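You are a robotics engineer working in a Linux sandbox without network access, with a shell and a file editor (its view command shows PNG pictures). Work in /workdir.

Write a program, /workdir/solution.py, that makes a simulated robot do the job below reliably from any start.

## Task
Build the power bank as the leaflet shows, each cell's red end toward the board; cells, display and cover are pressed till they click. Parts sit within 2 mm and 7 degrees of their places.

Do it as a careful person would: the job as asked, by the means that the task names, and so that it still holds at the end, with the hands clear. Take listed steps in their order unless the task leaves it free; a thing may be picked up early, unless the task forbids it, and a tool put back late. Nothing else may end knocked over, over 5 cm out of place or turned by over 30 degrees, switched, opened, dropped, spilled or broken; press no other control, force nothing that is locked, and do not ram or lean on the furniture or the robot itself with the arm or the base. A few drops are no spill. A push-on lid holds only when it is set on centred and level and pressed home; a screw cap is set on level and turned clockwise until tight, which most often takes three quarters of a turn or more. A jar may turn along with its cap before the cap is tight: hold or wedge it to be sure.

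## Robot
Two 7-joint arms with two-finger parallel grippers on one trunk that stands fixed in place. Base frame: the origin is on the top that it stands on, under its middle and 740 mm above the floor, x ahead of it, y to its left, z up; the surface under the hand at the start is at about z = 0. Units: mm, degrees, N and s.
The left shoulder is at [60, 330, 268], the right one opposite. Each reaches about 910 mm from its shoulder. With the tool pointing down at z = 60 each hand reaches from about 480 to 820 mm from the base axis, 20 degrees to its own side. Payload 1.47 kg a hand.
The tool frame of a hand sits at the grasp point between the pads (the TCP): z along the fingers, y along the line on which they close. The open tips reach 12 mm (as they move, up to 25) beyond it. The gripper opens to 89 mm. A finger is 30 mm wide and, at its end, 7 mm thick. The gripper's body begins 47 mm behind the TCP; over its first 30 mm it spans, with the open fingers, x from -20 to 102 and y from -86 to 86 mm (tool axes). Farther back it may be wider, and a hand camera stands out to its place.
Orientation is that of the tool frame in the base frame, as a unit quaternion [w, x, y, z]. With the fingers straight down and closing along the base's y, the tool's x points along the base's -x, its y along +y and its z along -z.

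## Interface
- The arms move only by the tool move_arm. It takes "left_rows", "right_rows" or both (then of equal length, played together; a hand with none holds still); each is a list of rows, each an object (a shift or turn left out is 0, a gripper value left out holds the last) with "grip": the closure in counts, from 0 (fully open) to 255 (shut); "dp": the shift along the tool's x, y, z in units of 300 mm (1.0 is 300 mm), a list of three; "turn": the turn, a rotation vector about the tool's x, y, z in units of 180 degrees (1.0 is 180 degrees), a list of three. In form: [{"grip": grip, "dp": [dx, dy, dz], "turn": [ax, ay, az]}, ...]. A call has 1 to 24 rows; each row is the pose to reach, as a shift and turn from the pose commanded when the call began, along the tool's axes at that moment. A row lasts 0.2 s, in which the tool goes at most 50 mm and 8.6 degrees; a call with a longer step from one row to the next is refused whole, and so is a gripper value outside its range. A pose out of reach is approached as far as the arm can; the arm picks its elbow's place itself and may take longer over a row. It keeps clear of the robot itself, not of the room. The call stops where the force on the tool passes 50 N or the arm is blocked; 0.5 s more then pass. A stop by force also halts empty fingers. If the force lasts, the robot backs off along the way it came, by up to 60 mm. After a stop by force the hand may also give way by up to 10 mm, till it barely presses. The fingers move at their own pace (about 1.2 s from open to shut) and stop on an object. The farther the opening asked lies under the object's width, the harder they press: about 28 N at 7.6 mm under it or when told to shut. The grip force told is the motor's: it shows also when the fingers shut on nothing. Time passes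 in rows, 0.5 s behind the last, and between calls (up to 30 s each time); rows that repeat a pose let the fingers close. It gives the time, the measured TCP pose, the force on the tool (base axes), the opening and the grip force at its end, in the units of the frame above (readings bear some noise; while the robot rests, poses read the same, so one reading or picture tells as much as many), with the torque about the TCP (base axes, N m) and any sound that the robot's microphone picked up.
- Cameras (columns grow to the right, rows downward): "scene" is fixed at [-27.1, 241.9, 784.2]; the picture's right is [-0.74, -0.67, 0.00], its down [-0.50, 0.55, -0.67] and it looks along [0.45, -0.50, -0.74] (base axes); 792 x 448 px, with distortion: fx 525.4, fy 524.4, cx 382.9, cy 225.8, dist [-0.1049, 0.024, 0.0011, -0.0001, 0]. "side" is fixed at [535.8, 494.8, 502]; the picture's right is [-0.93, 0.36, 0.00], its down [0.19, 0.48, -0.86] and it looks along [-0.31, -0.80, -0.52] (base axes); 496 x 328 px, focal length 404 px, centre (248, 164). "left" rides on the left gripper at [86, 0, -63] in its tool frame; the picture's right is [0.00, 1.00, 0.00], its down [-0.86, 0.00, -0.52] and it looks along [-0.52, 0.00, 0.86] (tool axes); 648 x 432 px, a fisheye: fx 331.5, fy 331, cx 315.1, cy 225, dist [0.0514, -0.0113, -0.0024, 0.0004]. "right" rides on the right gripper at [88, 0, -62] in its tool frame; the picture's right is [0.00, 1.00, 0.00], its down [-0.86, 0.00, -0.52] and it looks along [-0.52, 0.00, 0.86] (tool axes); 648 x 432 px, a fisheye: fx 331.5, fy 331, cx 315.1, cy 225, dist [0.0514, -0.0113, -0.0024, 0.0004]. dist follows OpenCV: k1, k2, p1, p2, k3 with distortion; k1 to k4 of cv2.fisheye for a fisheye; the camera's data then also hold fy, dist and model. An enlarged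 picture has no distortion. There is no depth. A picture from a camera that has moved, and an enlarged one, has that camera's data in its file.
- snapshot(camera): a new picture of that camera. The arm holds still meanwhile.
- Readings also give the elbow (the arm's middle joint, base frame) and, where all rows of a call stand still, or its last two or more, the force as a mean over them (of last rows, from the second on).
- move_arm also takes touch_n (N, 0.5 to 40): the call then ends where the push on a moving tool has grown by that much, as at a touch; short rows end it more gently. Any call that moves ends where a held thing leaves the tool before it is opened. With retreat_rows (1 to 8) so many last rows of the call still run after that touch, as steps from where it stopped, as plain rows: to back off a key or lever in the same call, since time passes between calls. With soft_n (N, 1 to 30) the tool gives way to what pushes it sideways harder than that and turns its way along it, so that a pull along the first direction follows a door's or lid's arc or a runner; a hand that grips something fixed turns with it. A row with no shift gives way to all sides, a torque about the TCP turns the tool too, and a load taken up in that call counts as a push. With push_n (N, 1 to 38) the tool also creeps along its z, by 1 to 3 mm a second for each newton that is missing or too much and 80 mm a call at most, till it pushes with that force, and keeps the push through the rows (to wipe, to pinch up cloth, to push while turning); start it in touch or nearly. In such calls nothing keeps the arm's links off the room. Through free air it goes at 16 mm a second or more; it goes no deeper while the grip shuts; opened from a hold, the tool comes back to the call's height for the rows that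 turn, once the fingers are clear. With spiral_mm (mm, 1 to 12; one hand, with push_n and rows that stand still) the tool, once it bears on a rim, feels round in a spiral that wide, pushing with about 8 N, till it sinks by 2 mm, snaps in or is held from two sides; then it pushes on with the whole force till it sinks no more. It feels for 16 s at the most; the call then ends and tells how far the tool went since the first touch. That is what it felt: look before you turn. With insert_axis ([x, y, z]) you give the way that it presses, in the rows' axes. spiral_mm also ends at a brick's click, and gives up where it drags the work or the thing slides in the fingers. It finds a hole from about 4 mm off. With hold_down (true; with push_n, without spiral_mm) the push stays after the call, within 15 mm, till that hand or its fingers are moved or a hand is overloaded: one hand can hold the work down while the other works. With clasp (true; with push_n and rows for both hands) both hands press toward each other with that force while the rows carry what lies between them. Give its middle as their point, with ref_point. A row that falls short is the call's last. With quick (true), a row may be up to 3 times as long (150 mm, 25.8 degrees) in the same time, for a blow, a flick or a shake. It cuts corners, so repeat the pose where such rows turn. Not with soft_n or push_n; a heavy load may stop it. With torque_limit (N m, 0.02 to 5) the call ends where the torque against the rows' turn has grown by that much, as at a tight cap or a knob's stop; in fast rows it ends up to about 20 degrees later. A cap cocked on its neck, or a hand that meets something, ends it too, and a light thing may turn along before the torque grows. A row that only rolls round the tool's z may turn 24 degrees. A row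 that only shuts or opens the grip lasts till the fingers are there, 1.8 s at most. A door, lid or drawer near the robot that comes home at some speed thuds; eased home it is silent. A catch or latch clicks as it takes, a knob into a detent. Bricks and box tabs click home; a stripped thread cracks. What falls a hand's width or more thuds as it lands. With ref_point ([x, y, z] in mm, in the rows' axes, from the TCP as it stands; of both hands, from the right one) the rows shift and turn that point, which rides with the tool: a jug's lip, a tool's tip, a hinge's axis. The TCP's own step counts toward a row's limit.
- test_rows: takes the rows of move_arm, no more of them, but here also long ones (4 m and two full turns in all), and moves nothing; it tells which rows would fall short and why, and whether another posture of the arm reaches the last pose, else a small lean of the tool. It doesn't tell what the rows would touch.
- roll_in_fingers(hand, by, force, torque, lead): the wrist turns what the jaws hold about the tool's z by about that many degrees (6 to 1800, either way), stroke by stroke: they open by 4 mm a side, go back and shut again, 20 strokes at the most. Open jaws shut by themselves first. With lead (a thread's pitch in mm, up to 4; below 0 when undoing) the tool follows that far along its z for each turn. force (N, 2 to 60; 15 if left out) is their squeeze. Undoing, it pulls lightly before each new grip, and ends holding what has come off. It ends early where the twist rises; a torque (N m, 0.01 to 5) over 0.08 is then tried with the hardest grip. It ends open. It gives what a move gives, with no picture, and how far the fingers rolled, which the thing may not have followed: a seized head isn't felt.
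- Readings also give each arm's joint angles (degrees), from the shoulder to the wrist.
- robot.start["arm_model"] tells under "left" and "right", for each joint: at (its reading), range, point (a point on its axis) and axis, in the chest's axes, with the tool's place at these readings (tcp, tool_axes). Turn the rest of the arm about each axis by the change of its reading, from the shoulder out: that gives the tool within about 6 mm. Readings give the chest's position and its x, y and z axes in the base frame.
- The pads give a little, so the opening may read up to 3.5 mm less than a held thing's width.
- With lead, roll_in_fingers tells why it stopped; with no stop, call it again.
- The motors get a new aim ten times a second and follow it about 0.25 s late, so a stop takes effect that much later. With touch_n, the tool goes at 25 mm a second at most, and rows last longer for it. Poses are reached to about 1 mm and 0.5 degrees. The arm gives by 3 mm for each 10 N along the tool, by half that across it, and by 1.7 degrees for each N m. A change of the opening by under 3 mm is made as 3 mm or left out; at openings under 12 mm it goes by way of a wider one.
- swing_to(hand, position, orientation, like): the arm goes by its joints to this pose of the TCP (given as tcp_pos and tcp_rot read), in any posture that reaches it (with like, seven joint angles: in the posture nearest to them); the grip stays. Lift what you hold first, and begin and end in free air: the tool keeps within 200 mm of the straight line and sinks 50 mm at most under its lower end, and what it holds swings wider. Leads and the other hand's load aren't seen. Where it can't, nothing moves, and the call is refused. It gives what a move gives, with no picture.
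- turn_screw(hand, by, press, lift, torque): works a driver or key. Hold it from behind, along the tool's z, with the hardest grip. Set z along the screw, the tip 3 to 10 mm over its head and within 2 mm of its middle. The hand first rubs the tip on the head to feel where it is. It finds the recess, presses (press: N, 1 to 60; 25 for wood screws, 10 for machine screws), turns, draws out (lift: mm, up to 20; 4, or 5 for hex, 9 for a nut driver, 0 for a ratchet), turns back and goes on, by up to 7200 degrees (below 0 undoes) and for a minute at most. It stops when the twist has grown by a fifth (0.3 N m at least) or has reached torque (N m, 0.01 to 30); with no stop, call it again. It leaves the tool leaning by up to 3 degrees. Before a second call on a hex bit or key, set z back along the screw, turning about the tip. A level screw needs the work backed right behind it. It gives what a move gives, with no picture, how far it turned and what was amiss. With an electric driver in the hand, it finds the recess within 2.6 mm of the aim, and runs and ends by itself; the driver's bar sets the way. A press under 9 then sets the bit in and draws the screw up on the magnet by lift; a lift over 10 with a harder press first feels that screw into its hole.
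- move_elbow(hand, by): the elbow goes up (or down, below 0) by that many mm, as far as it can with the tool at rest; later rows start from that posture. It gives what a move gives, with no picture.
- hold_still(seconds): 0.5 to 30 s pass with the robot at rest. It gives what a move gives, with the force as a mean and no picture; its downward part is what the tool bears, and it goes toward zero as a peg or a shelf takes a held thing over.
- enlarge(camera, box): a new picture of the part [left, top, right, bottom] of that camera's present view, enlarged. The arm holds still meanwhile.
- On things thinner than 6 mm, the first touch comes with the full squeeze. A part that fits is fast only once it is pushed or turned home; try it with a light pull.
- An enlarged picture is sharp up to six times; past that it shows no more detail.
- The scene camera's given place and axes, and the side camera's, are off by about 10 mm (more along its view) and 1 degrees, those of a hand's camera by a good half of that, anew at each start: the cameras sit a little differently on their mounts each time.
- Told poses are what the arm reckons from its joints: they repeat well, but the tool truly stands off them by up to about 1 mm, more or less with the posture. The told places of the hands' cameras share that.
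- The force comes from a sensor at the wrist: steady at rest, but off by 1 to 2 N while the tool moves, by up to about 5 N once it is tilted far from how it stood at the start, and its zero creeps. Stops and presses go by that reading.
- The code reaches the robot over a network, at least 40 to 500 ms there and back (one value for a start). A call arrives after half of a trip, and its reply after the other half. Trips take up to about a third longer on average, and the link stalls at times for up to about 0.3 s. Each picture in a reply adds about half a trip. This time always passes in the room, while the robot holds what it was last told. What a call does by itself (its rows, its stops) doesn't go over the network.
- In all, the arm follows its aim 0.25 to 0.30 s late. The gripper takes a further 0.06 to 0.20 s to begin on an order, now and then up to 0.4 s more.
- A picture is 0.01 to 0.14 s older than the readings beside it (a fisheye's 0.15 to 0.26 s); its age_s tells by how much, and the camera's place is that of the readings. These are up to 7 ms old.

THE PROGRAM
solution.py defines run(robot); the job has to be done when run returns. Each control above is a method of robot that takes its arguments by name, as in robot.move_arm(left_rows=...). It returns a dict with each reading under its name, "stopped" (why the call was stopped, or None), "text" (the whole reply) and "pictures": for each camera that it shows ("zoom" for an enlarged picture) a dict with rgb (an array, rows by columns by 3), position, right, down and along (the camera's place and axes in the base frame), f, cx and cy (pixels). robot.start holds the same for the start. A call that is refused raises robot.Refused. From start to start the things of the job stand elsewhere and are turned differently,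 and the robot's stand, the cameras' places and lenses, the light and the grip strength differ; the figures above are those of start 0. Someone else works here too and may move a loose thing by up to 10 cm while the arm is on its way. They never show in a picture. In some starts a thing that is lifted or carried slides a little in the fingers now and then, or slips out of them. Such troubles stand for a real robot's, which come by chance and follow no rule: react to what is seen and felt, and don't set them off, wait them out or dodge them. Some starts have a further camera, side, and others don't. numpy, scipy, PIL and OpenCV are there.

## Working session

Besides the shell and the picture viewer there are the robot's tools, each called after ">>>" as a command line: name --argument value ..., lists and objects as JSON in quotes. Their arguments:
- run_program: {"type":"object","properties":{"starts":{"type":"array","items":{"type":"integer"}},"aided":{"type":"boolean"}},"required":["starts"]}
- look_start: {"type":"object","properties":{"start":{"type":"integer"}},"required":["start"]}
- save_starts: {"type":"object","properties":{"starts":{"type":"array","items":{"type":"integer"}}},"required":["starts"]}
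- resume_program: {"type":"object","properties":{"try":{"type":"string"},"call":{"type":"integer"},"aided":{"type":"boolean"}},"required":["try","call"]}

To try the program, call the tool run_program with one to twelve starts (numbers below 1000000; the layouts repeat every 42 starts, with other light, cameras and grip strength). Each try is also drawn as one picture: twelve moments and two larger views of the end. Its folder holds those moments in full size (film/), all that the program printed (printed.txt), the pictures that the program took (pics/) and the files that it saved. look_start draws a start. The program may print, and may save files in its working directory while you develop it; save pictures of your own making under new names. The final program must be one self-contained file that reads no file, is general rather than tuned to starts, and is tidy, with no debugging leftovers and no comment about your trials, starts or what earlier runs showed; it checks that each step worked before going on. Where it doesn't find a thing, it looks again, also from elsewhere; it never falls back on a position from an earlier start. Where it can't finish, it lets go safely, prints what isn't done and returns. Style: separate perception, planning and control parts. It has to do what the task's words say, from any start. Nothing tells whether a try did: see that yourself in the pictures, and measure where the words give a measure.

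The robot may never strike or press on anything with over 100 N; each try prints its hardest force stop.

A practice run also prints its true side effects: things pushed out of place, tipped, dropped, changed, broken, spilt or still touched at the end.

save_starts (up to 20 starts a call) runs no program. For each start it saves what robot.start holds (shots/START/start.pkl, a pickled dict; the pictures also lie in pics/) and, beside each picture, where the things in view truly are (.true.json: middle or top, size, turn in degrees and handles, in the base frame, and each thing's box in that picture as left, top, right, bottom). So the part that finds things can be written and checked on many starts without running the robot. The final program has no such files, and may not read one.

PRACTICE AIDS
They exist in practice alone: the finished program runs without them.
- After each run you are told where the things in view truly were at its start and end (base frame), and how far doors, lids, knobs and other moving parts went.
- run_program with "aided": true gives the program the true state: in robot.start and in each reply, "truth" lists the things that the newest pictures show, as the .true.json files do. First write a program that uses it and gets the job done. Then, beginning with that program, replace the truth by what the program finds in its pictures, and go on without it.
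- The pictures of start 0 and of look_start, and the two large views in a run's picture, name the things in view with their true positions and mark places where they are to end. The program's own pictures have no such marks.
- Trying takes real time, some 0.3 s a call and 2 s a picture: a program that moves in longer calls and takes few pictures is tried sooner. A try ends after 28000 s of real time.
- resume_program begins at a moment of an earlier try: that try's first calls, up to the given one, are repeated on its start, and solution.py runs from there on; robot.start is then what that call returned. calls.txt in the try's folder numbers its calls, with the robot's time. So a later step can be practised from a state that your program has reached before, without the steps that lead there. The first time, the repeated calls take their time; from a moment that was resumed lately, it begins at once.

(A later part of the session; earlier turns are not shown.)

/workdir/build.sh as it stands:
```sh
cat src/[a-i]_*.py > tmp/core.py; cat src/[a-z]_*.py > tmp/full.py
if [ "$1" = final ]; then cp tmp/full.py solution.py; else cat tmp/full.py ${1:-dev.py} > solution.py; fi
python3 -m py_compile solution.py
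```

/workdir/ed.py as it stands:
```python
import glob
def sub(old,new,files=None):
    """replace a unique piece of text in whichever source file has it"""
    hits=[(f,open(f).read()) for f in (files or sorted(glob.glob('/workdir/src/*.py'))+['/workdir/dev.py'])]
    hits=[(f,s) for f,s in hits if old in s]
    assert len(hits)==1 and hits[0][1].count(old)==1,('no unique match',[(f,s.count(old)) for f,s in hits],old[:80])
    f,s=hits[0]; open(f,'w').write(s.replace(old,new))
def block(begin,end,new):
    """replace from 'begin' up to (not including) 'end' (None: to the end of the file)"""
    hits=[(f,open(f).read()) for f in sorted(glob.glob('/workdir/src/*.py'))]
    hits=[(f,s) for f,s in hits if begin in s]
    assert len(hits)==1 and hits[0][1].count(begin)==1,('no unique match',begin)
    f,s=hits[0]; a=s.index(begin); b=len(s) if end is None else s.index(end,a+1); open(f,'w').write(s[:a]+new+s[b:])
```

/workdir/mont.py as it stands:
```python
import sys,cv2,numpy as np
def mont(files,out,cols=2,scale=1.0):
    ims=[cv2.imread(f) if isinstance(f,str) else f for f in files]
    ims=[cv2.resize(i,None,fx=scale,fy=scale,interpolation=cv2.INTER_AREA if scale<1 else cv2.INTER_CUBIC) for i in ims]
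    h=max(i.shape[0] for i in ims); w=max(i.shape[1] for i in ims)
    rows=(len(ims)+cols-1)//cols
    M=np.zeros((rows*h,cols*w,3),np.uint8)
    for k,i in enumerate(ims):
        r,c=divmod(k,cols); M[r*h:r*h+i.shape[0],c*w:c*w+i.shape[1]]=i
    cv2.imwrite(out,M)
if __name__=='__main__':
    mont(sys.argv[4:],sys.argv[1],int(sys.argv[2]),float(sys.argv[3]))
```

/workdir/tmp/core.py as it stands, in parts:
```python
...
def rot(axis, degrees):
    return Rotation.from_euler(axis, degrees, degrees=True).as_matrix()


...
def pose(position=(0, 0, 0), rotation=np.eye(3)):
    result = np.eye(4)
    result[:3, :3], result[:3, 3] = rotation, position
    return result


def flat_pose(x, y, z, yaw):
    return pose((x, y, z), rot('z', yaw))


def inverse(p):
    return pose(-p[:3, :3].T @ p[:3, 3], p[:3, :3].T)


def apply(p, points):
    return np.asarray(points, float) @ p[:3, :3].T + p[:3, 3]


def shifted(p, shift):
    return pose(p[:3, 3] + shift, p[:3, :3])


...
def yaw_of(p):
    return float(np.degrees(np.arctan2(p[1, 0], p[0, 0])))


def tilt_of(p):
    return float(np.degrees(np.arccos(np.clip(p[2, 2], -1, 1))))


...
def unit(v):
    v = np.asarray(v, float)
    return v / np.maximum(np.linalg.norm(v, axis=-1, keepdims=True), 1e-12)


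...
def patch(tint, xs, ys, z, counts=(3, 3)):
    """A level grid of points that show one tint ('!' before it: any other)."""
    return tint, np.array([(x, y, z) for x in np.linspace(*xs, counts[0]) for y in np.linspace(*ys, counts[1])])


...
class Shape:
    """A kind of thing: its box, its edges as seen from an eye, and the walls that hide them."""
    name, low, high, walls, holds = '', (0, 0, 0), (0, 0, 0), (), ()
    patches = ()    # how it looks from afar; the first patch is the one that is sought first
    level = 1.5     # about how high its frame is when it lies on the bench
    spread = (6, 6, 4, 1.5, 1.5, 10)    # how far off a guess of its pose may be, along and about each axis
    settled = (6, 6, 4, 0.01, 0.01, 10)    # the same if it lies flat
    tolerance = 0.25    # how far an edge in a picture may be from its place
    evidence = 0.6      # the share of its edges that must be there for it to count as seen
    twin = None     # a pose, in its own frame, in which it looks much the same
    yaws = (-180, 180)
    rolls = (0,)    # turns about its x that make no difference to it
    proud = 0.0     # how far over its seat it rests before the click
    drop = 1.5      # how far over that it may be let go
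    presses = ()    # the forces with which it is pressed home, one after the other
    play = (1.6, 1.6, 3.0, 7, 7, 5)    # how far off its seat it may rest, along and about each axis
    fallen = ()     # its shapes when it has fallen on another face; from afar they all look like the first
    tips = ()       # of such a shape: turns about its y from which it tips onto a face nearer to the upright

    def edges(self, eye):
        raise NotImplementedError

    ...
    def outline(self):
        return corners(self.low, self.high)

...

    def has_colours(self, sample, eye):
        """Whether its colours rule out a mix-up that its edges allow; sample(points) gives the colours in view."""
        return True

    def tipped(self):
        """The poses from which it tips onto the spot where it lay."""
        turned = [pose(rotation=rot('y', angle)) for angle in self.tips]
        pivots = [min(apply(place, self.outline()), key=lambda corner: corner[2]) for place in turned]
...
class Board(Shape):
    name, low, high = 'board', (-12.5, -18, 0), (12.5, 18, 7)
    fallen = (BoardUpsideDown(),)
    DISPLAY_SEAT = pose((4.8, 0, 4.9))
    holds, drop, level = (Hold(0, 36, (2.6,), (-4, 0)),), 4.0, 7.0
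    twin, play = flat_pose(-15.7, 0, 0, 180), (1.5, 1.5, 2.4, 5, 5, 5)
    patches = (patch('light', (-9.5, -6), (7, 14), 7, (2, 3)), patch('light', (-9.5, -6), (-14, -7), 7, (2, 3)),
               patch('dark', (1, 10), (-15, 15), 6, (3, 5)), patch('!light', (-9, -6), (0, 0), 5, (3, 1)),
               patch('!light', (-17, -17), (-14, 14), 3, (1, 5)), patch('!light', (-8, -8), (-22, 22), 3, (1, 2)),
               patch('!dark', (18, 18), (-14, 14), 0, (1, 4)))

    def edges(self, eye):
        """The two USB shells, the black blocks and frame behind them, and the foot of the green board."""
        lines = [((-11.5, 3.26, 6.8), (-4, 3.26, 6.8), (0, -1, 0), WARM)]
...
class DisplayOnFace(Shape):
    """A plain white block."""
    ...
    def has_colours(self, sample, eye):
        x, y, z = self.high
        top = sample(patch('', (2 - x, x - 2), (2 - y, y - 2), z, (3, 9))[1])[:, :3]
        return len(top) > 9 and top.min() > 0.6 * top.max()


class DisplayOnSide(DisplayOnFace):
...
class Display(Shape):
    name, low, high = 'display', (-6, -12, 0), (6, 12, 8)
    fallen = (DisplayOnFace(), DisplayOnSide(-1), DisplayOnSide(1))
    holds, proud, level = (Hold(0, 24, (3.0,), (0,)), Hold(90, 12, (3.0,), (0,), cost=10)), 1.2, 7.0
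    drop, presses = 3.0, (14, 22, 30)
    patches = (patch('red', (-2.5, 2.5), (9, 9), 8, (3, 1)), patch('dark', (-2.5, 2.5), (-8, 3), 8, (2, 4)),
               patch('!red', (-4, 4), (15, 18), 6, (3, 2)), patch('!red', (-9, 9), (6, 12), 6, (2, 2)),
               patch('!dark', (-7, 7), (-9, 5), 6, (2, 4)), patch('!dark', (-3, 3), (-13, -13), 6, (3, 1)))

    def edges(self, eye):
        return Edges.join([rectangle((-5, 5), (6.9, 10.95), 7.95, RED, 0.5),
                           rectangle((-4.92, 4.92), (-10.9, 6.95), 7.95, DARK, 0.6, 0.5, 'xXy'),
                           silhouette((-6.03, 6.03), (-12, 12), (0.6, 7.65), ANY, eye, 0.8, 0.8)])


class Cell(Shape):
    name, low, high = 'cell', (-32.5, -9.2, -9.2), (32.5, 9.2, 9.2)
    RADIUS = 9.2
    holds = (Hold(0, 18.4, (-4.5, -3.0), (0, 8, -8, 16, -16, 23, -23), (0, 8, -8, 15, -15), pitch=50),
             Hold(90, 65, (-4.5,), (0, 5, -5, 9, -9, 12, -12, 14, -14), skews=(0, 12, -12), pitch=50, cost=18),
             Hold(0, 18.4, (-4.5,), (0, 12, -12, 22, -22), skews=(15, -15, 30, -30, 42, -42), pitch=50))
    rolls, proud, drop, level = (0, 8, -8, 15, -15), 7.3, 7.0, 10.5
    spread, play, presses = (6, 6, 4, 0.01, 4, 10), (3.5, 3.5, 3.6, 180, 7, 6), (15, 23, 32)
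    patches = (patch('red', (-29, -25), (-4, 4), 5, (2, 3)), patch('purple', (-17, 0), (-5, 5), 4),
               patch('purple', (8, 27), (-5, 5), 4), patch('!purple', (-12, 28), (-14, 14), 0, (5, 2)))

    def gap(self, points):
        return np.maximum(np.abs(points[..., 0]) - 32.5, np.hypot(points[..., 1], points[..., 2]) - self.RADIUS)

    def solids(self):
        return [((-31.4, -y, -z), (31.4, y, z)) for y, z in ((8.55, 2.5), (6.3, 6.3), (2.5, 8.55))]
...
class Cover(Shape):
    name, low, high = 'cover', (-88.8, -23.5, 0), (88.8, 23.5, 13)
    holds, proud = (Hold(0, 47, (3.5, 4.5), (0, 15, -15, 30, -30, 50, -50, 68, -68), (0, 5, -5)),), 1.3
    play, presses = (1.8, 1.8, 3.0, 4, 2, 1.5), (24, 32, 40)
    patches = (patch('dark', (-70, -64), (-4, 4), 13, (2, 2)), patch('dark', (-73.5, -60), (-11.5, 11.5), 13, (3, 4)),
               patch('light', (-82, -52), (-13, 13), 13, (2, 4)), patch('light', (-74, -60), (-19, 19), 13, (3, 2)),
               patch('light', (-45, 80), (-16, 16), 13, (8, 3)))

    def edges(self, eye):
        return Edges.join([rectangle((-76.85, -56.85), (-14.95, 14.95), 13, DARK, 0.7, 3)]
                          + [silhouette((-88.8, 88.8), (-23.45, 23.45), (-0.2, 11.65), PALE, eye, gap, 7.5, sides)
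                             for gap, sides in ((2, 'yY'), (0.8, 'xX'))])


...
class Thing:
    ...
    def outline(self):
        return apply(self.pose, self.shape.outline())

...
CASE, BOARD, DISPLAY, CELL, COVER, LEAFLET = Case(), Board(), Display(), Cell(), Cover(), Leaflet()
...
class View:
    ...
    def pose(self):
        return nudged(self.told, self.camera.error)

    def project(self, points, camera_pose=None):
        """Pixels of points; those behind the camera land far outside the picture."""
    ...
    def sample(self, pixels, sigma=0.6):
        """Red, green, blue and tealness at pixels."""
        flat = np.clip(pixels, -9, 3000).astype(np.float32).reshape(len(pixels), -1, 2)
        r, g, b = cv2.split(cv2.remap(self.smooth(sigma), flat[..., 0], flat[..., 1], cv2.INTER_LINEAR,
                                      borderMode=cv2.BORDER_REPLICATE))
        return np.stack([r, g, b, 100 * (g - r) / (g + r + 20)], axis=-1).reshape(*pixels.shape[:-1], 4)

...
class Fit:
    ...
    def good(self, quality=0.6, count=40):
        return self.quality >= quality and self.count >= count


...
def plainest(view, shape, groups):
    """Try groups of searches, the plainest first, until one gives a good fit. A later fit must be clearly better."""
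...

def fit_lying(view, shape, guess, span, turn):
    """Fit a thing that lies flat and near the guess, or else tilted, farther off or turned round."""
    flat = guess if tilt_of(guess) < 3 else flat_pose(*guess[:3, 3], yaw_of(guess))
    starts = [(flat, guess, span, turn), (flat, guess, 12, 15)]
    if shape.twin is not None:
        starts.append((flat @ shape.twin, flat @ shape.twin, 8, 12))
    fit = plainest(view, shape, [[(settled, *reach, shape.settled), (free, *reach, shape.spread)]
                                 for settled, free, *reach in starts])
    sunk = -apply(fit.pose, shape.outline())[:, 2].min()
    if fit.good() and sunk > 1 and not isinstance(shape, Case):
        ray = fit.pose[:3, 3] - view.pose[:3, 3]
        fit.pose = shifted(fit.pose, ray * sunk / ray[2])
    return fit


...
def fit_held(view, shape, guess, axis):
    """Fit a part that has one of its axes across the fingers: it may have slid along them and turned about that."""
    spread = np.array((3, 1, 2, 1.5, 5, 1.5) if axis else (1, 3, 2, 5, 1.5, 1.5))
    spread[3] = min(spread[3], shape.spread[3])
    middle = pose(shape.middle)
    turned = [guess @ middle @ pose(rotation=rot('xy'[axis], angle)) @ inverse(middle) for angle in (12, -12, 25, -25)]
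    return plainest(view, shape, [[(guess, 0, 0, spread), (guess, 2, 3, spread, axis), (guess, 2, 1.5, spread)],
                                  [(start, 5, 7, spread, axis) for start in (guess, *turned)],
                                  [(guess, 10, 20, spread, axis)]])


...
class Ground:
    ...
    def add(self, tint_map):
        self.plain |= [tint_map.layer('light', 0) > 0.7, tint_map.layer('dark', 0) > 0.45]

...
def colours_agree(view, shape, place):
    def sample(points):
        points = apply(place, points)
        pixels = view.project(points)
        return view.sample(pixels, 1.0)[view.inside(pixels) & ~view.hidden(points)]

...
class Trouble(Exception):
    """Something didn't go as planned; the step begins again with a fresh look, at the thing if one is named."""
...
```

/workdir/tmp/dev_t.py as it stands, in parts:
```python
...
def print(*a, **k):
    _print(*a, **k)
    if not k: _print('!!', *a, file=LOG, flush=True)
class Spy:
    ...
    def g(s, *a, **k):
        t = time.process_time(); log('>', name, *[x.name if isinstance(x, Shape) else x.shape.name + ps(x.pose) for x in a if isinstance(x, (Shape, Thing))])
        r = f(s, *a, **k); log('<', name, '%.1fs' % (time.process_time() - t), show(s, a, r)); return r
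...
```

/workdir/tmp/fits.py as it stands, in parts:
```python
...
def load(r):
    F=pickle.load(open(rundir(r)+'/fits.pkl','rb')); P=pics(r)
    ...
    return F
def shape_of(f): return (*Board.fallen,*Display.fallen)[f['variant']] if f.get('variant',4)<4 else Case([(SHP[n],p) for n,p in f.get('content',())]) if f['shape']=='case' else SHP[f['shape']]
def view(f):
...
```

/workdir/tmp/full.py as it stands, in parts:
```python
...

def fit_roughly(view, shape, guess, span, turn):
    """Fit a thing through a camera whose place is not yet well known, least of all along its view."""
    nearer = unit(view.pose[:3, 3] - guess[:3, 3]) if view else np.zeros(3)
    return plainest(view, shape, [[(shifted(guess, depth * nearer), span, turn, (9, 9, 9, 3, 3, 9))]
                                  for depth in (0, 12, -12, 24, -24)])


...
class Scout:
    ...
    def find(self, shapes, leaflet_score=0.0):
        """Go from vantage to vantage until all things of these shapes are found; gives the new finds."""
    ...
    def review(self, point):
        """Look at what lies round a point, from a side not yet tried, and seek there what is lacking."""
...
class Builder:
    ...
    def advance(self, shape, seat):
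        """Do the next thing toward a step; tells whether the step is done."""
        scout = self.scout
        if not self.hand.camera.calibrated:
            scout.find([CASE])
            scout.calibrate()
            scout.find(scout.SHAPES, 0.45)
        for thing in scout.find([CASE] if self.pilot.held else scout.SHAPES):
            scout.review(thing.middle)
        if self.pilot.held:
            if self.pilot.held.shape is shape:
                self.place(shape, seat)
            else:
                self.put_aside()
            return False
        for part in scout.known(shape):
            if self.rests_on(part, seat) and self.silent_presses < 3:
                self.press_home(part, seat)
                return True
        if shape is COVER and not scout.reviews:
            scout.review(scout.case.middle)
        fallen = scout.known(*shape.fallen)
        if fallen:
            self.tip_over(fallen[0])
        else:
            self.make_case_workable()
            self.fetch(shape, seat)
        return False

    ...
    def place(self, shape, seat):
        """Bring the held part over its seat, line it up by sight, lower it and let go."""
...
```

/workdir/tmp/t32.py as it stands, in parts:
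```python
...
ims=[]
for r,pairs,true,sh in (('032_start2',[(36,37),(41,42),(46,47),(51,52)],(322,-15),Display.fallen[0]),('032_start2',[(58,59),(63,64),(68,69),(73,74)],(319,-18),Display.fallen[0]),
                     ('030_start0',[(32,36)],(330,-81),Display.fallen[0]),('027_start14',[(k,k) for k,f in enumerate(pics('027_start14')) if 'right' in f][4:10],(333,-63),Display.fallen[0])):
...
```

```bash
cd /workdir && cat > tmp/e52.py <<'EOF'
from ed import *
block('def fit_lying(', '    sunk = -apply', '''def tilted(shape, place, axis, angle):
    """A pose turned about one of its axes through the middle of the thing."""
    return place @ pose(shape.middle, rot(axis, angle)) @ pose(-shape.middle)


def fit_lying(view, shape, guess, span, turn):
    """Fit a thing that lies flat and near the guess, or else tilted, farther off, turned round or propped up."""
    flat = guess if tilt_of(guess) < 3 else flat_pose(*guess[:3, 3], yaw_of(guess))
    starts = [(flat, guess, span, turn), (flat, guess, 12, 15)]
    if shape.twin is not None:
        starts.append((flat @ shape.twin, flat @ shape.twin, 8, 12))
    groups = [[(settled, *reach, shape.settled), (free, *reach, shape.spread)] for settled, free, *reach in starts]
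    aloft = shifted(flat, 5 * unit(view.pose[:3, 3] - flat[:3, 3])) if view else flat
    groups.append([(tilted(shape, aloft, axis, sign * angle), 8, turn, (6, 6, 5, 5, 5, 10))
                   for axis, angle in shape.props for sign in (1, -1)])
    fit = plainest(view, shape, groups)
''')
sub('''    middle = pose(shape.middle)
    turned = [guess @ middle @ pose(rotation=rot('xy'[axis], angle)) @ inverse(middle) for angle in (12, -12, 25, -25)]
''', '''    turned = [tilted(shape, guess, 'xy'[axis], angle) for angle in (12, -12, 25, -25)]
''')
sub('''    twin = None ''', '''    props = ()      # how it may be tilted, about which axis and how far, with one side up on another thing
    twin = None ''')
sub('''    DISPLAY_SEAT = pose((4.8, 0, 4.9))
''', '''    DISPLAY_SEAT = pose((4.8, 0, 4.9))
    props = (('x', 18), ('y', 22), ('x', 34))
''')
sub('''    fallen = (DisplayOnFace(), DisplayOnSide(-1), DisplayOnSide(1))
''', '''    fallen, props = (DisplayOnFace(), DisplayOnSide(-1), DisplayOnSide(1)), (('x', 20), ('y', 22))
''')
sub('''    rolls, proud, drop, level = (0, 8, -8, 15, -15), 7.3, 7.0, 10.5
''', '''    rolls, proud, drop, level, props = (0, 8, -8, 15, -15), 7.3, 7.0, 10.5, (('y', 14),)
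''')
sub('''    play, presses = (1.8, 1.8, 3.0, 4, 2, 1.5), (24, 32, 40)
''', '''    play, presses, props = (1.8, 1.8, 3.0, 4, 2, 1.5), (24, 32, 40), (('x', 14), ('y', 6))
''')
sub('''    def edges(self, eye):
        """The two USB shells''', '''    def has_colours(self, sample, eye):
        """The USB shells are much lighter than what lies behind them."""
        shells, frame = (sample(patch('', xs, (-15, 15), 7, (2, 4))[1])[:, :3] for xs in ((-9.5, -6), (1, 10)))
        return min(len(shells), len(frame)) > 3 and np.median(shells) > 1.4 * np.median(frame)

    def edges(self, eye):
        """The two USB shells''')
sub('''        for thing in scout.find([CASE] if self.pilot.held else scout.SHAPES):
            scout.review(thing.middle)
''', '''        wanted = [CASE] if self.pilot.held else scout.SHAPES
        for thing in scout.find(wanted):
            scout.review(thing.middle)
        if any(map(scout.lacking, wanted)):
            raise Trouble('a find does not bear a closer look')
''')
sub('''        groups.append([(tilted(shape, aloft, axis, sign * angle), 8, turn, (6, 6, 5, 5, 5, 10))'''[4:], '''    groups.append([(tilted(shape, aloft, axis, sign * angle), 8, turn, np.multiply(shape.spread, (1, 1, 1, 3, 3, 1)))''')
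EOF
PYTHONPATH=. python3 tmp/e52.py && sh build.sh && cat > tmp/t52.py <<'EOF'
import sys; sys.path.insert(0,'tmp')
from fits import *
import time
F=load('034_start23'); seen=set()
for f in F:
    if f['shape']=='board' and f['variant']==4 and f['who']=='examine' and f['span']==8 and f['call'] not in seen and f['call']<106:
        seen.add(f['call']); v=view(f); t=time.time(); r=fit_lying(v,BOARD,f['guess'],8,12)
        old=max(g['q'] for g in F if g['call']==f['call'])
        if max(old,r.quality)>0.4: print(f['call'],'old %.2f new %.2f n %d'%(old,r.quality,r.count),r.pose[:3,3].round(1),Rotation.from_matrix(r.pose[:3,:3]).as_euler('xyz',degrees=True).round(0),colours_agree(v,BOARD,r.pose),'%.2fs'%(time.time()-t))
bad=n=0; ratios=[]
for d in sorted(glob.glob('runs/0[23]*/fits.pkl')):
    d=os.path.dirname(d)
    try: F=load(d)
    except Exception: continue
    seen=set()
    for f in F:
        if f['shape']=='board' and f.get('variant',4)==4 and f['q']>0.8 and f['n']>150 and f['call'] not in seen and f['file'] and os.path.exists(f['file']) and 'held' not in f['who']:
            seen.add(f['call']); v=view(f); n+=1
            if not colours_agree(v,BOARD,f['pose']): bad+=1; print('rejected',d,f['call'],f['who'],f['q'],f['n'])
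print(n,bad)
EOF
OMP_NUM_THREADS=1 timeout 500 python3 tmp/t52.py
```

```text
19 old 0.99 new 0.99 n 203 [287.2  98.6  10.2] [  -0.    0. -106.] True 0.08s
55 old 0.49 new 0.88 n 203 [ 390.2 -139.6   12.5] [24. 12. 80.] True 0.65s
56 old 0.48 new 0.46 n 231 [ 392.2 -140.5    9.1] [ 0. -0. 84.] True 0.68s
64 old 0.58 new 0.58 n 183 [ 391.4 -140.9    6.3] [-0.  0. 81.] True 0.57s
69 old 0.52 new 0.58 n 190 [ 391.2 -155.1   10.2] [  14.    2. -108.] True 0.55s
70 old 0.65 new 0.63 n 102 [479.  -57.4   7. ] [ 0. -0.  0.] False 0.47s
77 old 0.53 new 0.59 n 203 [ 386.6 -101.8   37.2] [  9. -28. -14.] True 0.55s
78 old 0.53 new 0.64 n 203 [ 383.6 -170.5   34.6] [ 13. -26. -22.] True 0.51s
79 old 0.45 new 0.45 n 172 [ 327.6 -170.4    1.8] [ 0. -0.  0.] True 0.52s
84 old 0.50 new 0.55 n 203 [ 383.2 -158.2   34.4] [ -3. -28.   6.] True 0.53s
85 old 0.53 new 0.63 n 203 [ 383.9 -170.1   34.9] [ 13. -26. -21.] True 0.53s
86 old 0.53 new 0.53 n 193 [ 327.8 -121.9    2.3] [ 0. -0.  0.] True 0.55s
91 old 0.52 new 0.63 n 203 [ 359.3 -105.9   17.5] [ 11. -27. -19.] False 0.50s
93 old 0.53 new 0.52 n 186 [ 315.1 -139.2   -6.8] [-0. -0.  0.] True 0.48s
98 old 0.52 new 0.52 n 190 [ 314.9 -108.2   -6.8] [ 0. -0.  0.] True 0.49s
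99 old 0.52 new 0.52 n 190 [ 314.7 -117.4   -7. ] [ 0. -0.  0.] True 0.49s
100 old 0.26 new 0.45 n 194 [337.3 -72.2   7.9] [ -5. -24.   9.] True 0.49s
188 0
```

```bash
cd /workdir && cat > tmp/t53.py <<'EOF'
import sys; sys.path.insert(0,'tmp')
from fits import *
import time
def old_fit(view, shape, guess, span, turn):
    flat = guess if tilt_of(guess) < 3 else flat_pose(*guess[:3, 3], yaw_of(guess))
    starts = [(flat, guess, span, turn), (flat, guess, 12, 15)]
    if shape.twin is not None:
        starts.append((flat @ shape.twin, flat @ shape.twin, 8, 12))
    return plainest(view, shape, [[(settled, *reach, shape.settled), (free, *reach, shape.spread)] for settled, free, *reach in starts])
def climb(view, shape, fit, step, rounds=3):
    for _ in range(rounds):
        ray = unit(view.pose[:3, 3] - fit.pose[:3, 3])
        height = apply(fit.pose, shape.outline())[:, 2].min()
        trials = []
        for axis in 'xy':
            for angle in (step, -step):
                p = tilted(shape, fit.pose, axis, angle)
                p = shifted(p, ray * (2 - apply(p, shape.outline())[:, 2].min()) / ray[2])
                trials.append((p, 4, 6, (4, 4, 4, 5, 5, 8)))
        new = plainest(view, shape, [trials])
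        if new.quality < fit.quality + 0.03: break
        fit = new
        if fit.good(0.85): break
    return fit
F=load('034_start23'); seen=set()
for f in F:
    if f['shape']=='board' and f['variant']==4 and f['who']=='examine' and f['span']==8 and f['call'] not in seen and f['call']<106:
        seen.add(f['call']); v=view(f); r0=old_fit(v,BOARD,f['guess'],8,12)
        if r0.quality<0.35 or r0.quality>0.9: continue
        for step in (12,18):
            t=time.time(); r=climb(v,BOARD,r0,step)
            print(f['call'],step,'old %.2f new %.2f n %d'%(r0.quality,r.quality,r.count),r.pose[:3,3].round(1),Rotation.from_matrix(r.pose[:3,:3]).as_euler('xyz',degrees=True).round(0),colours_agree(v,BOARD,r.pose),'%.2fs'%(time.time()-t))
EOF
OMP_NUM_THREADS=1 timeout 500 python3 tmp/t53.py
```

```text
55 12 old 0.46 new 0.88 n 203 [ 390.2 -139.7   12.5] [23. 12. 80.] True 0.23s
55 18 old 0.46 new 0.88 n 203 [ 390.2 -139.6   12.5] [24. 12. 80.] True 0.22s
56 12 old 0.46 new 0.88 n 203 [ 390.2 -139.7   12.5] [23. 12. 80.] True 0.21s
56 18 old 0.46 new 0.88 n 203 [ 390.2 -139.7   12.5] [23. 12. 80.] True 0.21s
64 12 old 0.58 new 0.93 n 203 [ 390.2 -138.7   15.7] [24. 10. 79.] True 0.19s
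64 18 old 0.58 new 0.93 n 203 [ 390.2 -138.7   15.7] [24. 10. 79.] True 0.18s
69 12 old 0.52 new 0.76 n 211 [ 390.8 -140.4   12. ] [22. 10. 79.] True 0.42s
69 18 old 0.52 new 0.77 n 211 [ 390.7 -140.5   12.4] [22. 10. 79.] True 0.40s
70 12 old 0.63 new 0.67 n 104 [479.3 -56.    5.8] [11. -0.  3.] False 0.38s
70 18 old 0.63 new 0.68 n 103 [480.2 -56.4   5.8] [ -2. -10.   0.] False 0.39s
77 12 old 0.53 new 0.53 n 193 [ 327.8 -121.5    2.3] [ 0. -0.  0.] True 0.18s
77 18 old 0.53 new 0.53 n 193 [ 327.8 -121.5    2.3] [ 0. -0.  0.] True 0.18s
78 12 old 0.53 new 0.53 n 193 [ 327.6 -192.2    1.8] [ 0. -0.  0.] True 0.19s
78 18 old 0.53 new 0.53 n 193 [ 327.6 -192.2    1.8] [ 0. -0.  0.] True 0.19s
79 12 old 0.45 new 0.45 n 172 [ 327.6 -170.4    1.8] [ 0. -0.  0.] True 0.17s
79 18 old 0.45 new 0.45 n 172 [ 327.6 -170.4    1.8] [ 0. -0.  0.] True 0.16s
84 12 old 0.50 new 0.50 n 187 [ 327.6 -179.3    1.8] [ 0. -0.  0.] True 0.18s
84 18 old 0.50 new 0.50 n 187 [ 327.6 -179.3    1.8] [ 0. -0.  0.] True 0.18s
85 12 old 0.53 new 0.53 n 193 [ 327.8 -199.6    1.9] [ 0. -0.  0.] True 0.18s
85 18 old 0.53 new 0.53 n 193 [ 327.8 -199.6    1.9] [ 0. -0.  0.] True 0.18s
86 12 old 0.53 new 0.53 n 193 [ 327.8 -121.9    2.3] [ 0. -0.  0.] True 0.19s
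86 18 old 0.53 new 0.53 n 193 [ 327.8 -121.9    2.3] [ 0. -0.  0.] True 0.19s
91 12 old 0.52 new 0.52 n 190 [ 314.7 -113.1   -7. ] [ 0. -0.  0.] True 0.19s
91 18 old 0.52 new 0.52 n 190 [ 314.7 -113.1   -7. ] [ 0. -0.  0.] True 0.19s
93 12 old 0.52 new 0.52 n 186 [ 315.1 -139.2   -6.8] [-0. -0.  0.] True 0.18s
93 18 old 0.52 new 0.52 n 186 [ 315.1 -139.2   -6.8] [-0. -0.  0.] True 0.17s
98 12 old 0.52 new 0.52 n 190 [ 314.9 -108.2   -6.8] [ 0. -0.  0.] True 0.17s
98 18 old 0.52 new 0.52 n 190 [ 314.9 -108.2   -6.8] [ 0. -0.  0.] True 0.19s
99 12 old 0.52 new 0.52 n 190 [ 314.7 -117.4   -7. ] [ 0. -0.  0.] True 0.19s
99 18 old 0.52 new 0.52 n 190 [ 314.7 -117.4   -7. ] [ 0. -0.  0.] True 0.19s
```

```bash
cd /workdir && cat > tmp/e53.py <<'EOF'
from ed import *
block('def fit_lying(', 'def fit_roughly(', '''def grounded(view, shape, place, height):
    """A pose shifted along the line of sight until the thing's lowest corner is at a height."""
    ray = place[:3, 3] - view.pose[:3, 3]
    return shifted(place, ray * (height - apply(place, shape.outline())[:, 2].min()) / ray[2])


def fit_propped(view, shape, fit):
    """Tilt a poor fit step by step, in case the thing lies with one side up on another."""
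    steps = [(axis, sign * min(18, np.degrees(4.5 / half))) for sign in (1, -1)
             for axis, half, spread in zip('xy', shape.high[1::-1], shape.spread[3:]) if spread > 1]
    spread, best = np.multiply(shape.spread, (1, 1, 1, 3, 3, 1)), fit
    for _ in range(3):
        trial = plainest(view, shape, [[(grounded(view, shape, tilted(shape, best.pose, *step), 2), 4, 6, spread)
                                        for step in steps]])
        if trial.good(max(0.75, fit.quality + 0.1), fit.count / 2):
            return trial
        if trial.quality < best.quality + 0.03:
            break
        best = trial
    return fit


def fit_lying(view, shape, guess, span, turn):
    """Fit a thing that lies flat and near the guess, or else tilted, farther off, turned round or propped up."""
    flat = guess if tilt_of(guess) < 3 else flat_pose(*guess[:3, 3], yaw_of(guess))
    starts = [(flat, guess, span, turn), (flat, guess, 12, 15)]
    if shape.twin is not None:
        starts.append((flat @ shape.twin, flat @ shape.twin, 8, 12))
    fit = plainest(view, shape, [[(settled, *reach, shape.settled), (free, *reach, shape.spread)]
                                 for settled, free, *reach in starts])
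    if isinstance(shape, Case):
        return fit
    if fit.good(0.25) and not fit.good(0.75):
        fit = fit_propped(view, shape, fit)
    if fit.good() and apply(fit.pose, shape.outline())[:, 2].min() < -1:
        fit.pose = grounded(view, shape, fit.pose, 0)
    return fit


''')
sub('''    props = ()      # how it may be tilted, about which axis and how far, with one side up on another thing
''', '')
sub('''    props = (('x', 18), ('y', 22), ('x', 34))
''', '')
sub('''    fallen, props = (DisplayOnFace(), DisplayOnSide(-1), DisplayOnSide(1)), (('x', 20), ('y', 22))
''', '''    fallen = (DisplayOnFace(), DisplayOnSide(-1), DisplayOnSide(1))
''')
sub('''level, props = (0, 8, -8, 15, -15), 7.3, 7.0, 10.5, (('y', 14),)''', '''level = (0, 8, -8, 15, -15), 7.3, 7.0, 10.5''')
sub('''    play, presses, props = (1.8, 1.8, 3.0, 4, 2, 1.5), (24, 32, 40), (('x', 14), ('y', 6))
''', '''    play, presses = (1.8, 1.8, 3.0, 4, 2, 1.5), (24, 32, 40)
''')
EOF
PYTHONPATH=. python3 tmp/e53.py && sh build.sh && cat > tmp/t54.py <<'EOF'
import sys; sys.path.insert(0,'tmp')
from fits import *
import full, time
calls=[0]; _fp=full.fit_propped
def fp(v,s,f):
    r=_fp(v,s,f); calls[0]+=1
    if r is not f: print(cur,type(s).__name__,'old %.2f n %d new %.2f n %d'%(f.quality,f.count,r.quality,r.count),f.pose[:3,3].round(1),r.pose[:3,3].round(1),Rotation.from_matrix(r.pose[:3,:3]).as_euler('xyz',degrees=True).round(0),colours_agree(v,s,r.pose),flush=True)
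    return r
full.fit_propped=fp
t=time.time()
for d in sorted(glob.glob('runs/0[23]*/fits.pkl'))[::-1]:
    d=os.path.dirname(d)
    try: F=load(d)
    except Exception: continue
    seen=set()
    for f in F:
        if f['shape']!='case' and f['call'] not in seen and f['file'] and os.path.exists(f['file']) and 'held' not in f['who'] and 'variant' in f:
            seen.add(f['call'])
            if 0.25<=max(g['q'] for g in F if g['call']==f['call'])<0.75:
                cur=(d,f['call'],f['who']); fit_lying(view(f),shape_of(f),f['guess'],f['span'],f['turn'])
print(calls,time.time()-t)
EOF
OMP_NUM_THREADS=1 timeout 550 python3 tmp/t54.py
```

```text
('runs/034_start23', 55, 'examine') Board old 0.46 n 232 new 0.88 n 203 [ 392.1 -140.5    9.2] [ 390.2 -139.7   12.5] [23. 12. 80.] True
('runs/034_start23', 56, 'examine') Board old 0.46 n 231 new 0.88 n 203 [ 392.2 -140.5    9.1] [ 390.2 -139.7   12.5] [23. 12. 80.] True
('runs/034_start23', 64, 'examine') Board old 0.58 n 183 new 0.93 n 203 [ 391.4 -140.9    6.3] [ 390.2 -138.7   15.7] [24. 10. 79.] True
('runs/034_start23', 69, 'examine') Board old 0.52 n 198 new 0.77 n 211 [ 394.3 -138.    -8.1] [ 390.7 -140.4   12.3] [22. 10. 79.] True
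('runs/034_start23', 106, 'examine') Board old 0.61 n 183 new 0.95 n 203 [ 391.4 -140.8    6.5] [ 390.  -138.4   16.6] [24. 10. 79.] True
('runs/034_start23', 109, 'refit') Board old 0.69 n 203 new 0.91 n 236 [ 393.  -139.3   14.3] [ 390.9 -139.7   13.6] [25. 12. 80.] True
('runs/033_start0', 36, 'examine') BoardUpsideDown old 0.47 n 122 new 0.81 n 108 [ 212.8 -225.3   11.7] [ 213.2 -226.1   10.1] [-12.   8.  37.] True
[54] 28.909701585769653
```

```bash
cd /workdir && python3 tmp/fits.py 033_start0 34 35 36 37 38 39 && grep -n "!!" runs/033_start0/log.txt | head -5; grep "fit p3[5-9] " runs/033_start0/log.txt | cut -c1-150 | head -30
```

```text
133:!! board: the board lies askew
161:!! board: the board is not seen where it was
322:!! cell: the fingers met something on the way to the cell
484:!! cell: the cell slipped out of the fingers
516:!! cell: the fingers met something on the way to the cell
  fit p35 examine board span 8 q 0.33 n 94 (202.7 -221.9 4.0 | 0.0 0.0 -56.0) d [ -4.9   6.5   2.5   0.    0.  -14. ]
  fit p35 examine board span 8 q 0.34 n 93 (202.4 -221.5 2.9 | 3.0 1.7 -57.1) d [ -5.4   6.5   1.4   3.2   1.3 -15.1]
  fit p35 examine board span 12 q 0.39 n 114 (209.0 -218.2 4.5 | 0.0 -0.0 -57.5) d [ -2.7  13.5   3.    0.   -0.  -15.5]
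  fit p35 examine board span 12 q 0.54 n 52 (207.2 -218.6 1.6 | 0.9 -1.8 -56.8) d [ -3.8  12.    0.1   0.7  -1.9 -14.8]
  fit p36 examine board span 8 q 0.31 n 102 (206.2 -225.3 1.3 | -0.0 0.0 27.8) d [ 4.7  4.2 -0.2 -0.   0.  21.8]
  fit p36 examine board span 8 q 0.47 n 122 (212.8 -225.3 11.7 | -7.3 -4.2 32.4) d [11.3  3.5 10.2 -6.2 -5.8 26.1]
  fit p36 examine board span 12 q 0.13 n 99 (215.4 -218.4 3.1 | -0.0 -0.0 12.0) d [14.6 10.2  1.6 -0.  -0.   6. ]
  fit p36 examine board span 12 q 0.17 n 88 (213.8 -218.5 0.8 | 2.2 4.8 14.5) d [13.  10.2 -0.7  1.9  5.   8.4]
  fit p37 examine board span 8 q 0.43 n 246 (196.7 -236.6 1.9 | 0.0 0.0 -147.8) d [ 6.8 -2.7 -5.1  0.   0.  -0. ]
  fit p37 examine board span 8 q 0.46 n 257 (197.6 -236.1 4.6 | -2.3 -2.8 -148.9) d [ 5.7 -2.6 -2.4 -2.3 -2.8 -1.2]
  fit p37 examine board span 12 q 0.43 n 246 (196.7 -236.6 1.9 | 0.0 0.0 -147.8) d [ 6.8 -2.7 -5.1  0.   0.  -0. ]
  fit p37 examine board span 12 q 0.46 n 257 (197.6 -236.1 4.6 | -2.3 -2.8 -148.9) d [ 5.7 -2.6 -2.4 -2.3 -2.8 -1.2]
  fit p37 examine board span 8 q 0.97 n 145 (213.8 -227.6 8.1 | -0.0 -0.0 32.3) d [-3.2  1.1  1.1 -0.  -0.   0. ]
  fit p38 refit case span 3 q 0.95 n 529 (273.6 -188.5 3.8 | -1.6 -2.0 33.2) d [-0.4  0.  -0.   0.1 -0.  -0. ]
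  fit p38 refit case span 3 q 0.95 n 529 (273.6 -188.5 3.8 | -1.3 -2.0 33.2) d [-0.4  0.1 -0.1  0.4  0.  -0. ]
  fit p39 refit board span 3 q 0.98 n 145 (213.7 -227.6 7.9 | -0.0 -0.0 32.3) d [-0.1  0.1 -0.2 -0.  -0.   0. ]
```

View /workdir/tmp/a.png

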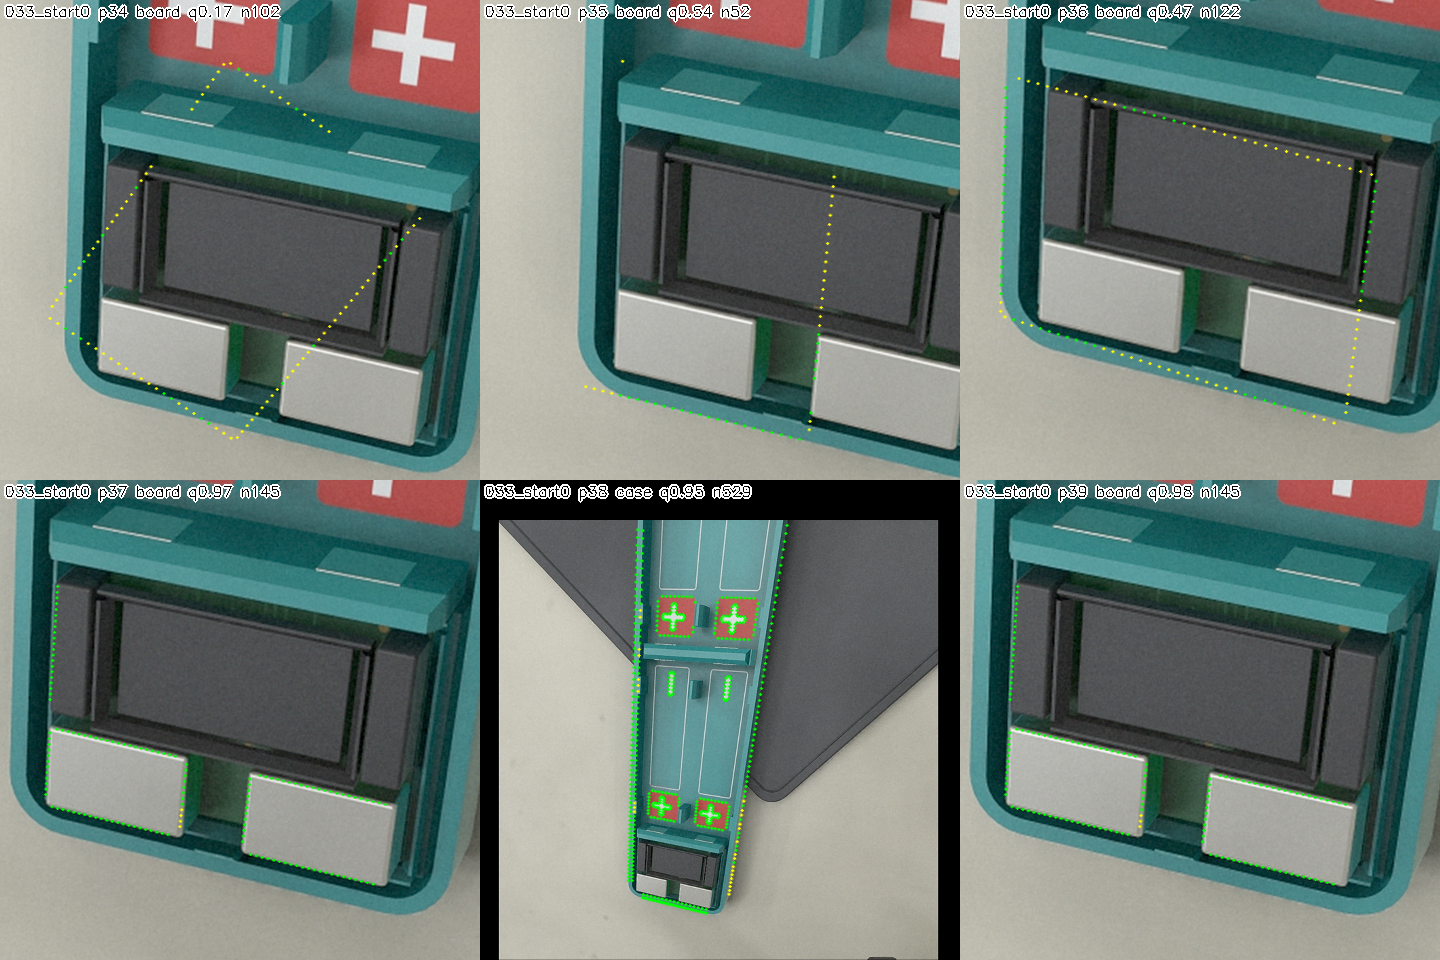

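```bash
cd /workdir && sed -n '108,162p' runs/033_start0/log.txt | grep -v "hold_still" | cut -c1-150; cat > tmp/t55.py <<'EOF'
import sys; sys.path.insert(0,'tmp')
from fits import *
F=load('032_start2'); U=Board.fallen[0]
for c in sorted({f['call'] for f in F if f['shape']=='board'})[-4:]:
    f=[g for g in F if g['call']==c][0]; v=view(f); r=fit_lying(v,U,f['guess'],8,12)
    pts=apply(r.pose,patch('',(-9,9),(-15,15),7.2,(3,5))[1]); col=v.sample(v.project(pts),1.0)
    print(c,'%.2f'%r.quality,np.median(col,axis=0),np.round((col[:,1]-col[:,[0,2]].max(1))/(col[:,1]+col[:,[0,2]].max(1)),2))
F=load('033_start0'); f=[g for g in F if g['call']==36][0]; v=view(f); r=fit_lying(v,U,f['guess'],8,12)
pts=apply(r.pose,patch('',(-9,9),(-15,15),7.2,(3,5))[1]); col=v.sample(v.project(pts),1.0)
print('%.2f'%r.quality,np.round((col[:,1]-col[:,[0,2]].max(1))/(col[:,1]+col[:,[0,2]].max(1)),2))
EOF
OMP_NUM_THREADS=1 python3 tmp/t55.py
```

```text
  fit p25 refit case span 3 q 0.81 n 308 (273.8 -188.5 3.6 | -0.1 -0.0 33.2) d [-0.1 -0.  -0.  -0.1  0.1 -0. ]
  fit p25 refit case span 3 q 0.81 n 308 (273.8 -188.5 3.6 | -0.1 -0.0 33.2) d [-0.1 -0.  -0.  -0.1  0.1 -0. ]
  #81 move_arm 2 {}  [ 211.  -227.1   51.4] w 35.6 F [ 0.6 -0.4 -0.2]    
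  fit p26 refit_held board span 0 q 0.59 n 290 (213.3 -227.8 20.3 | -0.1 0.0 33.4) d [-0.3  0.3 -0.1  0.1  0.2  0.1]
  fit p26 refit_held board span 2 q 0.59 n 290 (213.3 -227.8 20.4 | -0.1 0.0 33.4) d [-0.3  0.3 -0.1  0.1  0.2  0.1]
  fit p26 refit_held board span 2 q 0.59 n 290 (213.3 -227.8 20.3 | -0.0 0.0 33.5) d [-0.3  0.3 -0.1  0.1  0.2  0.1]
  fit p26 refit_held board span 5 q 0.60 n 290 (213.3 -227.8 20.4 | -0.1 0.1 33.5) d [-0.4  0.3 -0.   0.1  0.3  0.1]
  fit p26 refit_held board span 5 q 0.58 n 290 (212.2 -228.4 18.9 | 0.5 13.4 33.8) d [-0.6  0.4 -1.8  0.6  1.6  0.5]
  fit p26 refit_held board span 5 q 0.60 n 290 (213.3 -227.8 20.4 | -0.1 0.1 33.5) d [-1.1  0.3  0.1  0.1 12.2  0.1]
  fit p26 refit_held board span 5 q 0.58 n 290 (212.1 -228.4 19.0 | 0.5 13.5 33.8) d [  0.5   0.4  -1.7   0.5 -11.4   0.6]
  fit p26 refit_held board span 5 q 0.58 n 244 (217.2 -225.1 16.8 | 1.3 -20.5 33.6) d [ 0.9  0.5 -4.8  1.5  4.7  0.1]
  fit p26 refit_held board span 10 q 0.59 n 244 (208.9 -230.4 18.4 | 0.5 -18.0 34.0) d [ -5.5   0.5  -2.1   0.8 -17.8   0.7]
  fit p27 refit case span 3 q 0.86 n 290 (273.6 -188.4 3.5 | -0.1 0.1 33.2) d [-0.2  0.2 -0.1 -0.   0.1  0. ]
  fit p27 refit case span 3 q 0.86 n 293 (273.5 -188.4 3.5 | -0.1 0.1 33.2) d [-0.2  0.2 -0.1 -0.   0.2  0. ]
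  #85 move_arm 2 {}  [ 211.  -227.2   46.7] w 35.6 F [ 0.2 -0.5 -0.3]    
  #86 move_arm 3 {'touch_n': 4.0}  [ 211.7 -226.5   41.9] w 35.6 F [ 0.6 -0.9 -0.2]    
  #87 move_arm 1 {} grip 139 [ 211.6 -226.5   41.8] w 40.5 F [ 0.6 -0.8 -0.1]    
  #88 move_arm 6 {}  [ 221.7 -217.8   85.1] w 40.5 F [ 0.4 -0.4 -0.2]    
  fit p28 refit board span 3 q 0.83 n 186 (213.5 -227.8 11.7 | -0.1 0.1 33.4) d [-0.4 -0.1  1.1 -0.   0.   0.2]
  fit p28 refit board span 3 q 0.77 n 205 (213.4 -228.1 12.4 | -2.1 0.5 32.9) d [-0.6 -0.3  1.7 -2.   0.4 -0.3]
  fit p29 refit case span 3 q 0.70 n 582 (274.6 -187.8 3.8 | -0.3 -0.4 33.2) d [ 1.2 -0.1  0.2 -0.2 -0.5  0. ]
  fit p29 refit case span 3 q 0.90 n 586 (273.9 -188.3 4.0 | -1.6 -1.9 33.2) d [ 0.3 -0.2  0.5 -1.6 -2.  -0. ]
rests_on board [-0.4 -0.2  3.1  1.6  2.   0.2] False
!! board: the board lies askew
> review
  #92 move_arm 1 {} grip 0 [ 221.8 -217.8   84.9] w 88.8 F [ 0.2 -0.4 -0.3]    
  #93 move_arm 10 {}  [ 267.3 -189.    93. ] w 88.8 F [ 0.5 -0.5 -0.1]   [  3 -18  34 156   9  58 108] 
  #94 move_arm 10 {}  [ 311.7 -161.5  102.5] w 88.8 F [ 0.4 -0.8  0. ]   [  8  -8  27 145   2  59  46] 
  #95 move_arm 10 {}  [ 310.7 -156.9  104.6] w 88.8 F [ 0.4 -0.5  0.1]   [ 13  -7  28 144  -8  60   6] 
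  #96 move_arm 10 {}  [ 262.4 -175.7  105.2] w 88.8 F [ 0.6 -0.4 -0.3]   [ 23 -17  22 154  -4  60 -62] 
  #97 move_arm 10 {}  [ 214.9 -192.8  104.7] w 88.8 F [ 0.3 -0.5 -0.4]   [  38  -26   12  162   -3   63 -125] 
  fit p30 refit case span 3 q 0.98 n 522 (273.9 -188.3 3.9 | -1.7 -2.0 33.2) d [-0.   0.1 -0.2 -0.1 -0.1  0. ]
  fit p31 refit board span 3 q 0.73 n 211 (211.4 -225.1 14.1 | -0.1 0.1 33.2) d [-0.2  3.4  2.4 -0.   0.  -0.2]
  fit p31 refit board span 3 q 0.83 n 211 (209.6 -224.2 16.8 | -0.9 6.0 33.0) d [-1.2  5.1  5.  -0.8  5.9 -0.3]
< review 1.0s 
rests_on board [-1.4  4.7  8.6  0.8  8.  -0. ] False
> fetch board
> plan board(209.6 -224.2 16.8 | -0.9 6.0 33.0)
< plan 0.2s cost 12 open 47.0 swing False (210.1 -223.3 47.3 | 179.0 26.0 32.7)
  #101 move_arm 1 {} grip 120 [ 215.1 -192.3  104.8] w 46.7 F [ 0.4 -0.3 -0.2]    
  #102 move_arm 10 {}  [ 222.1 -200.5  100.8] w 46.7 F [ 0.6 -0.4 -0.2]   [ 25 -22  18 159   3  64 -69] 
  #103 move_arm 10 {}  [ 229.4 -209.2   96.8] w 46.7 F [ 0.8 -0.8  0. ]   [ 11 -19  26 156   7  66 -10] 
  #104 move_arm 1 {}  [ 229.8 -209.1   97.5] w 46.7 F [ 1.  -0.3 -0.3]    
  fit p32 refit board span 3 q 0.25 n 236 (210.8 -228.7 12.5 | -0.0 -0.0 33.9) d [-1.5 -4.4 -4.2 -0.  -0.   0.9]
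  fit p32 refit board span 3 q 0.58 n 236 (215.6 -224.2 17.3 | -1.7 4.4 33.1) d [ 4.9 -3.2  1.  -0.8 -1.6  0. ]
  fit p32 refit board span 12 q 0.61 n 236 (219.2 -223.4 19.8 | -0.0 0.0 31.5) d [ 8.5 -4.5  3.  -0.   0.  -1.6]
  fit p32 refit board span 12 q 0.60 n 236 (213.8 -227.0 15.2 | -1.9 8.4 33.2) d [ 2.1 -4.6 -1.4 -1.   2.4  0.3]
  fit p32 refit board span 8 q 0.18 n 290 (204.6 -231.0 16.9 | -0.0 -0.0 -148.6) d [-7.8  2.9  0.1 -0.  -0.  -1.7]
  fit p32 refit board span 8 q 0.20 n 257 (205.0 -230.0 17.7 | -1.9 -1.0 -150.8) d [-8.6  2.3  1.  -1.9 -0.9 -3.9]
!! board: the board is not seen where it was
> review
85 1.00 [50.14 90.42 60.82 24.81] [0.16 0.18 0.2  0.21 0.21 0.15 0.18 0.2  0.21 0.21 0.16 0.18 0.2  0.2  0.19]
88 1.00 [ 54.18 103.64  68.18  27.71] [0.22 0.22 0.22 0.21 0.21 0.2  0.21 0.21 0.21 0.21 0.18 0.19 0.2  0.2  0.2 ]
91 0.87 [38.74 84.05 51.43 31.69] [0.24 0.24 0.25 0.24 0.24 0.23 0.25 0.23 0.24 0.24 0.24 0.24 0.25 0.24 0.24]
94 1.00 [ 51.33 105.22  66.31  30.77] [0.25 0.24 0.23 0.23 0.22 0.24 0.24 0.23 0.21 0.2  0.26 0.24 0.21 0.18 0.17]
0.81 [-0.    0.    0.01 -0.    0.01 -0.01 -0.01 -0.01  0.   -0.01 -0.01 -0.   -0.01  0.01 -0.  ]
```

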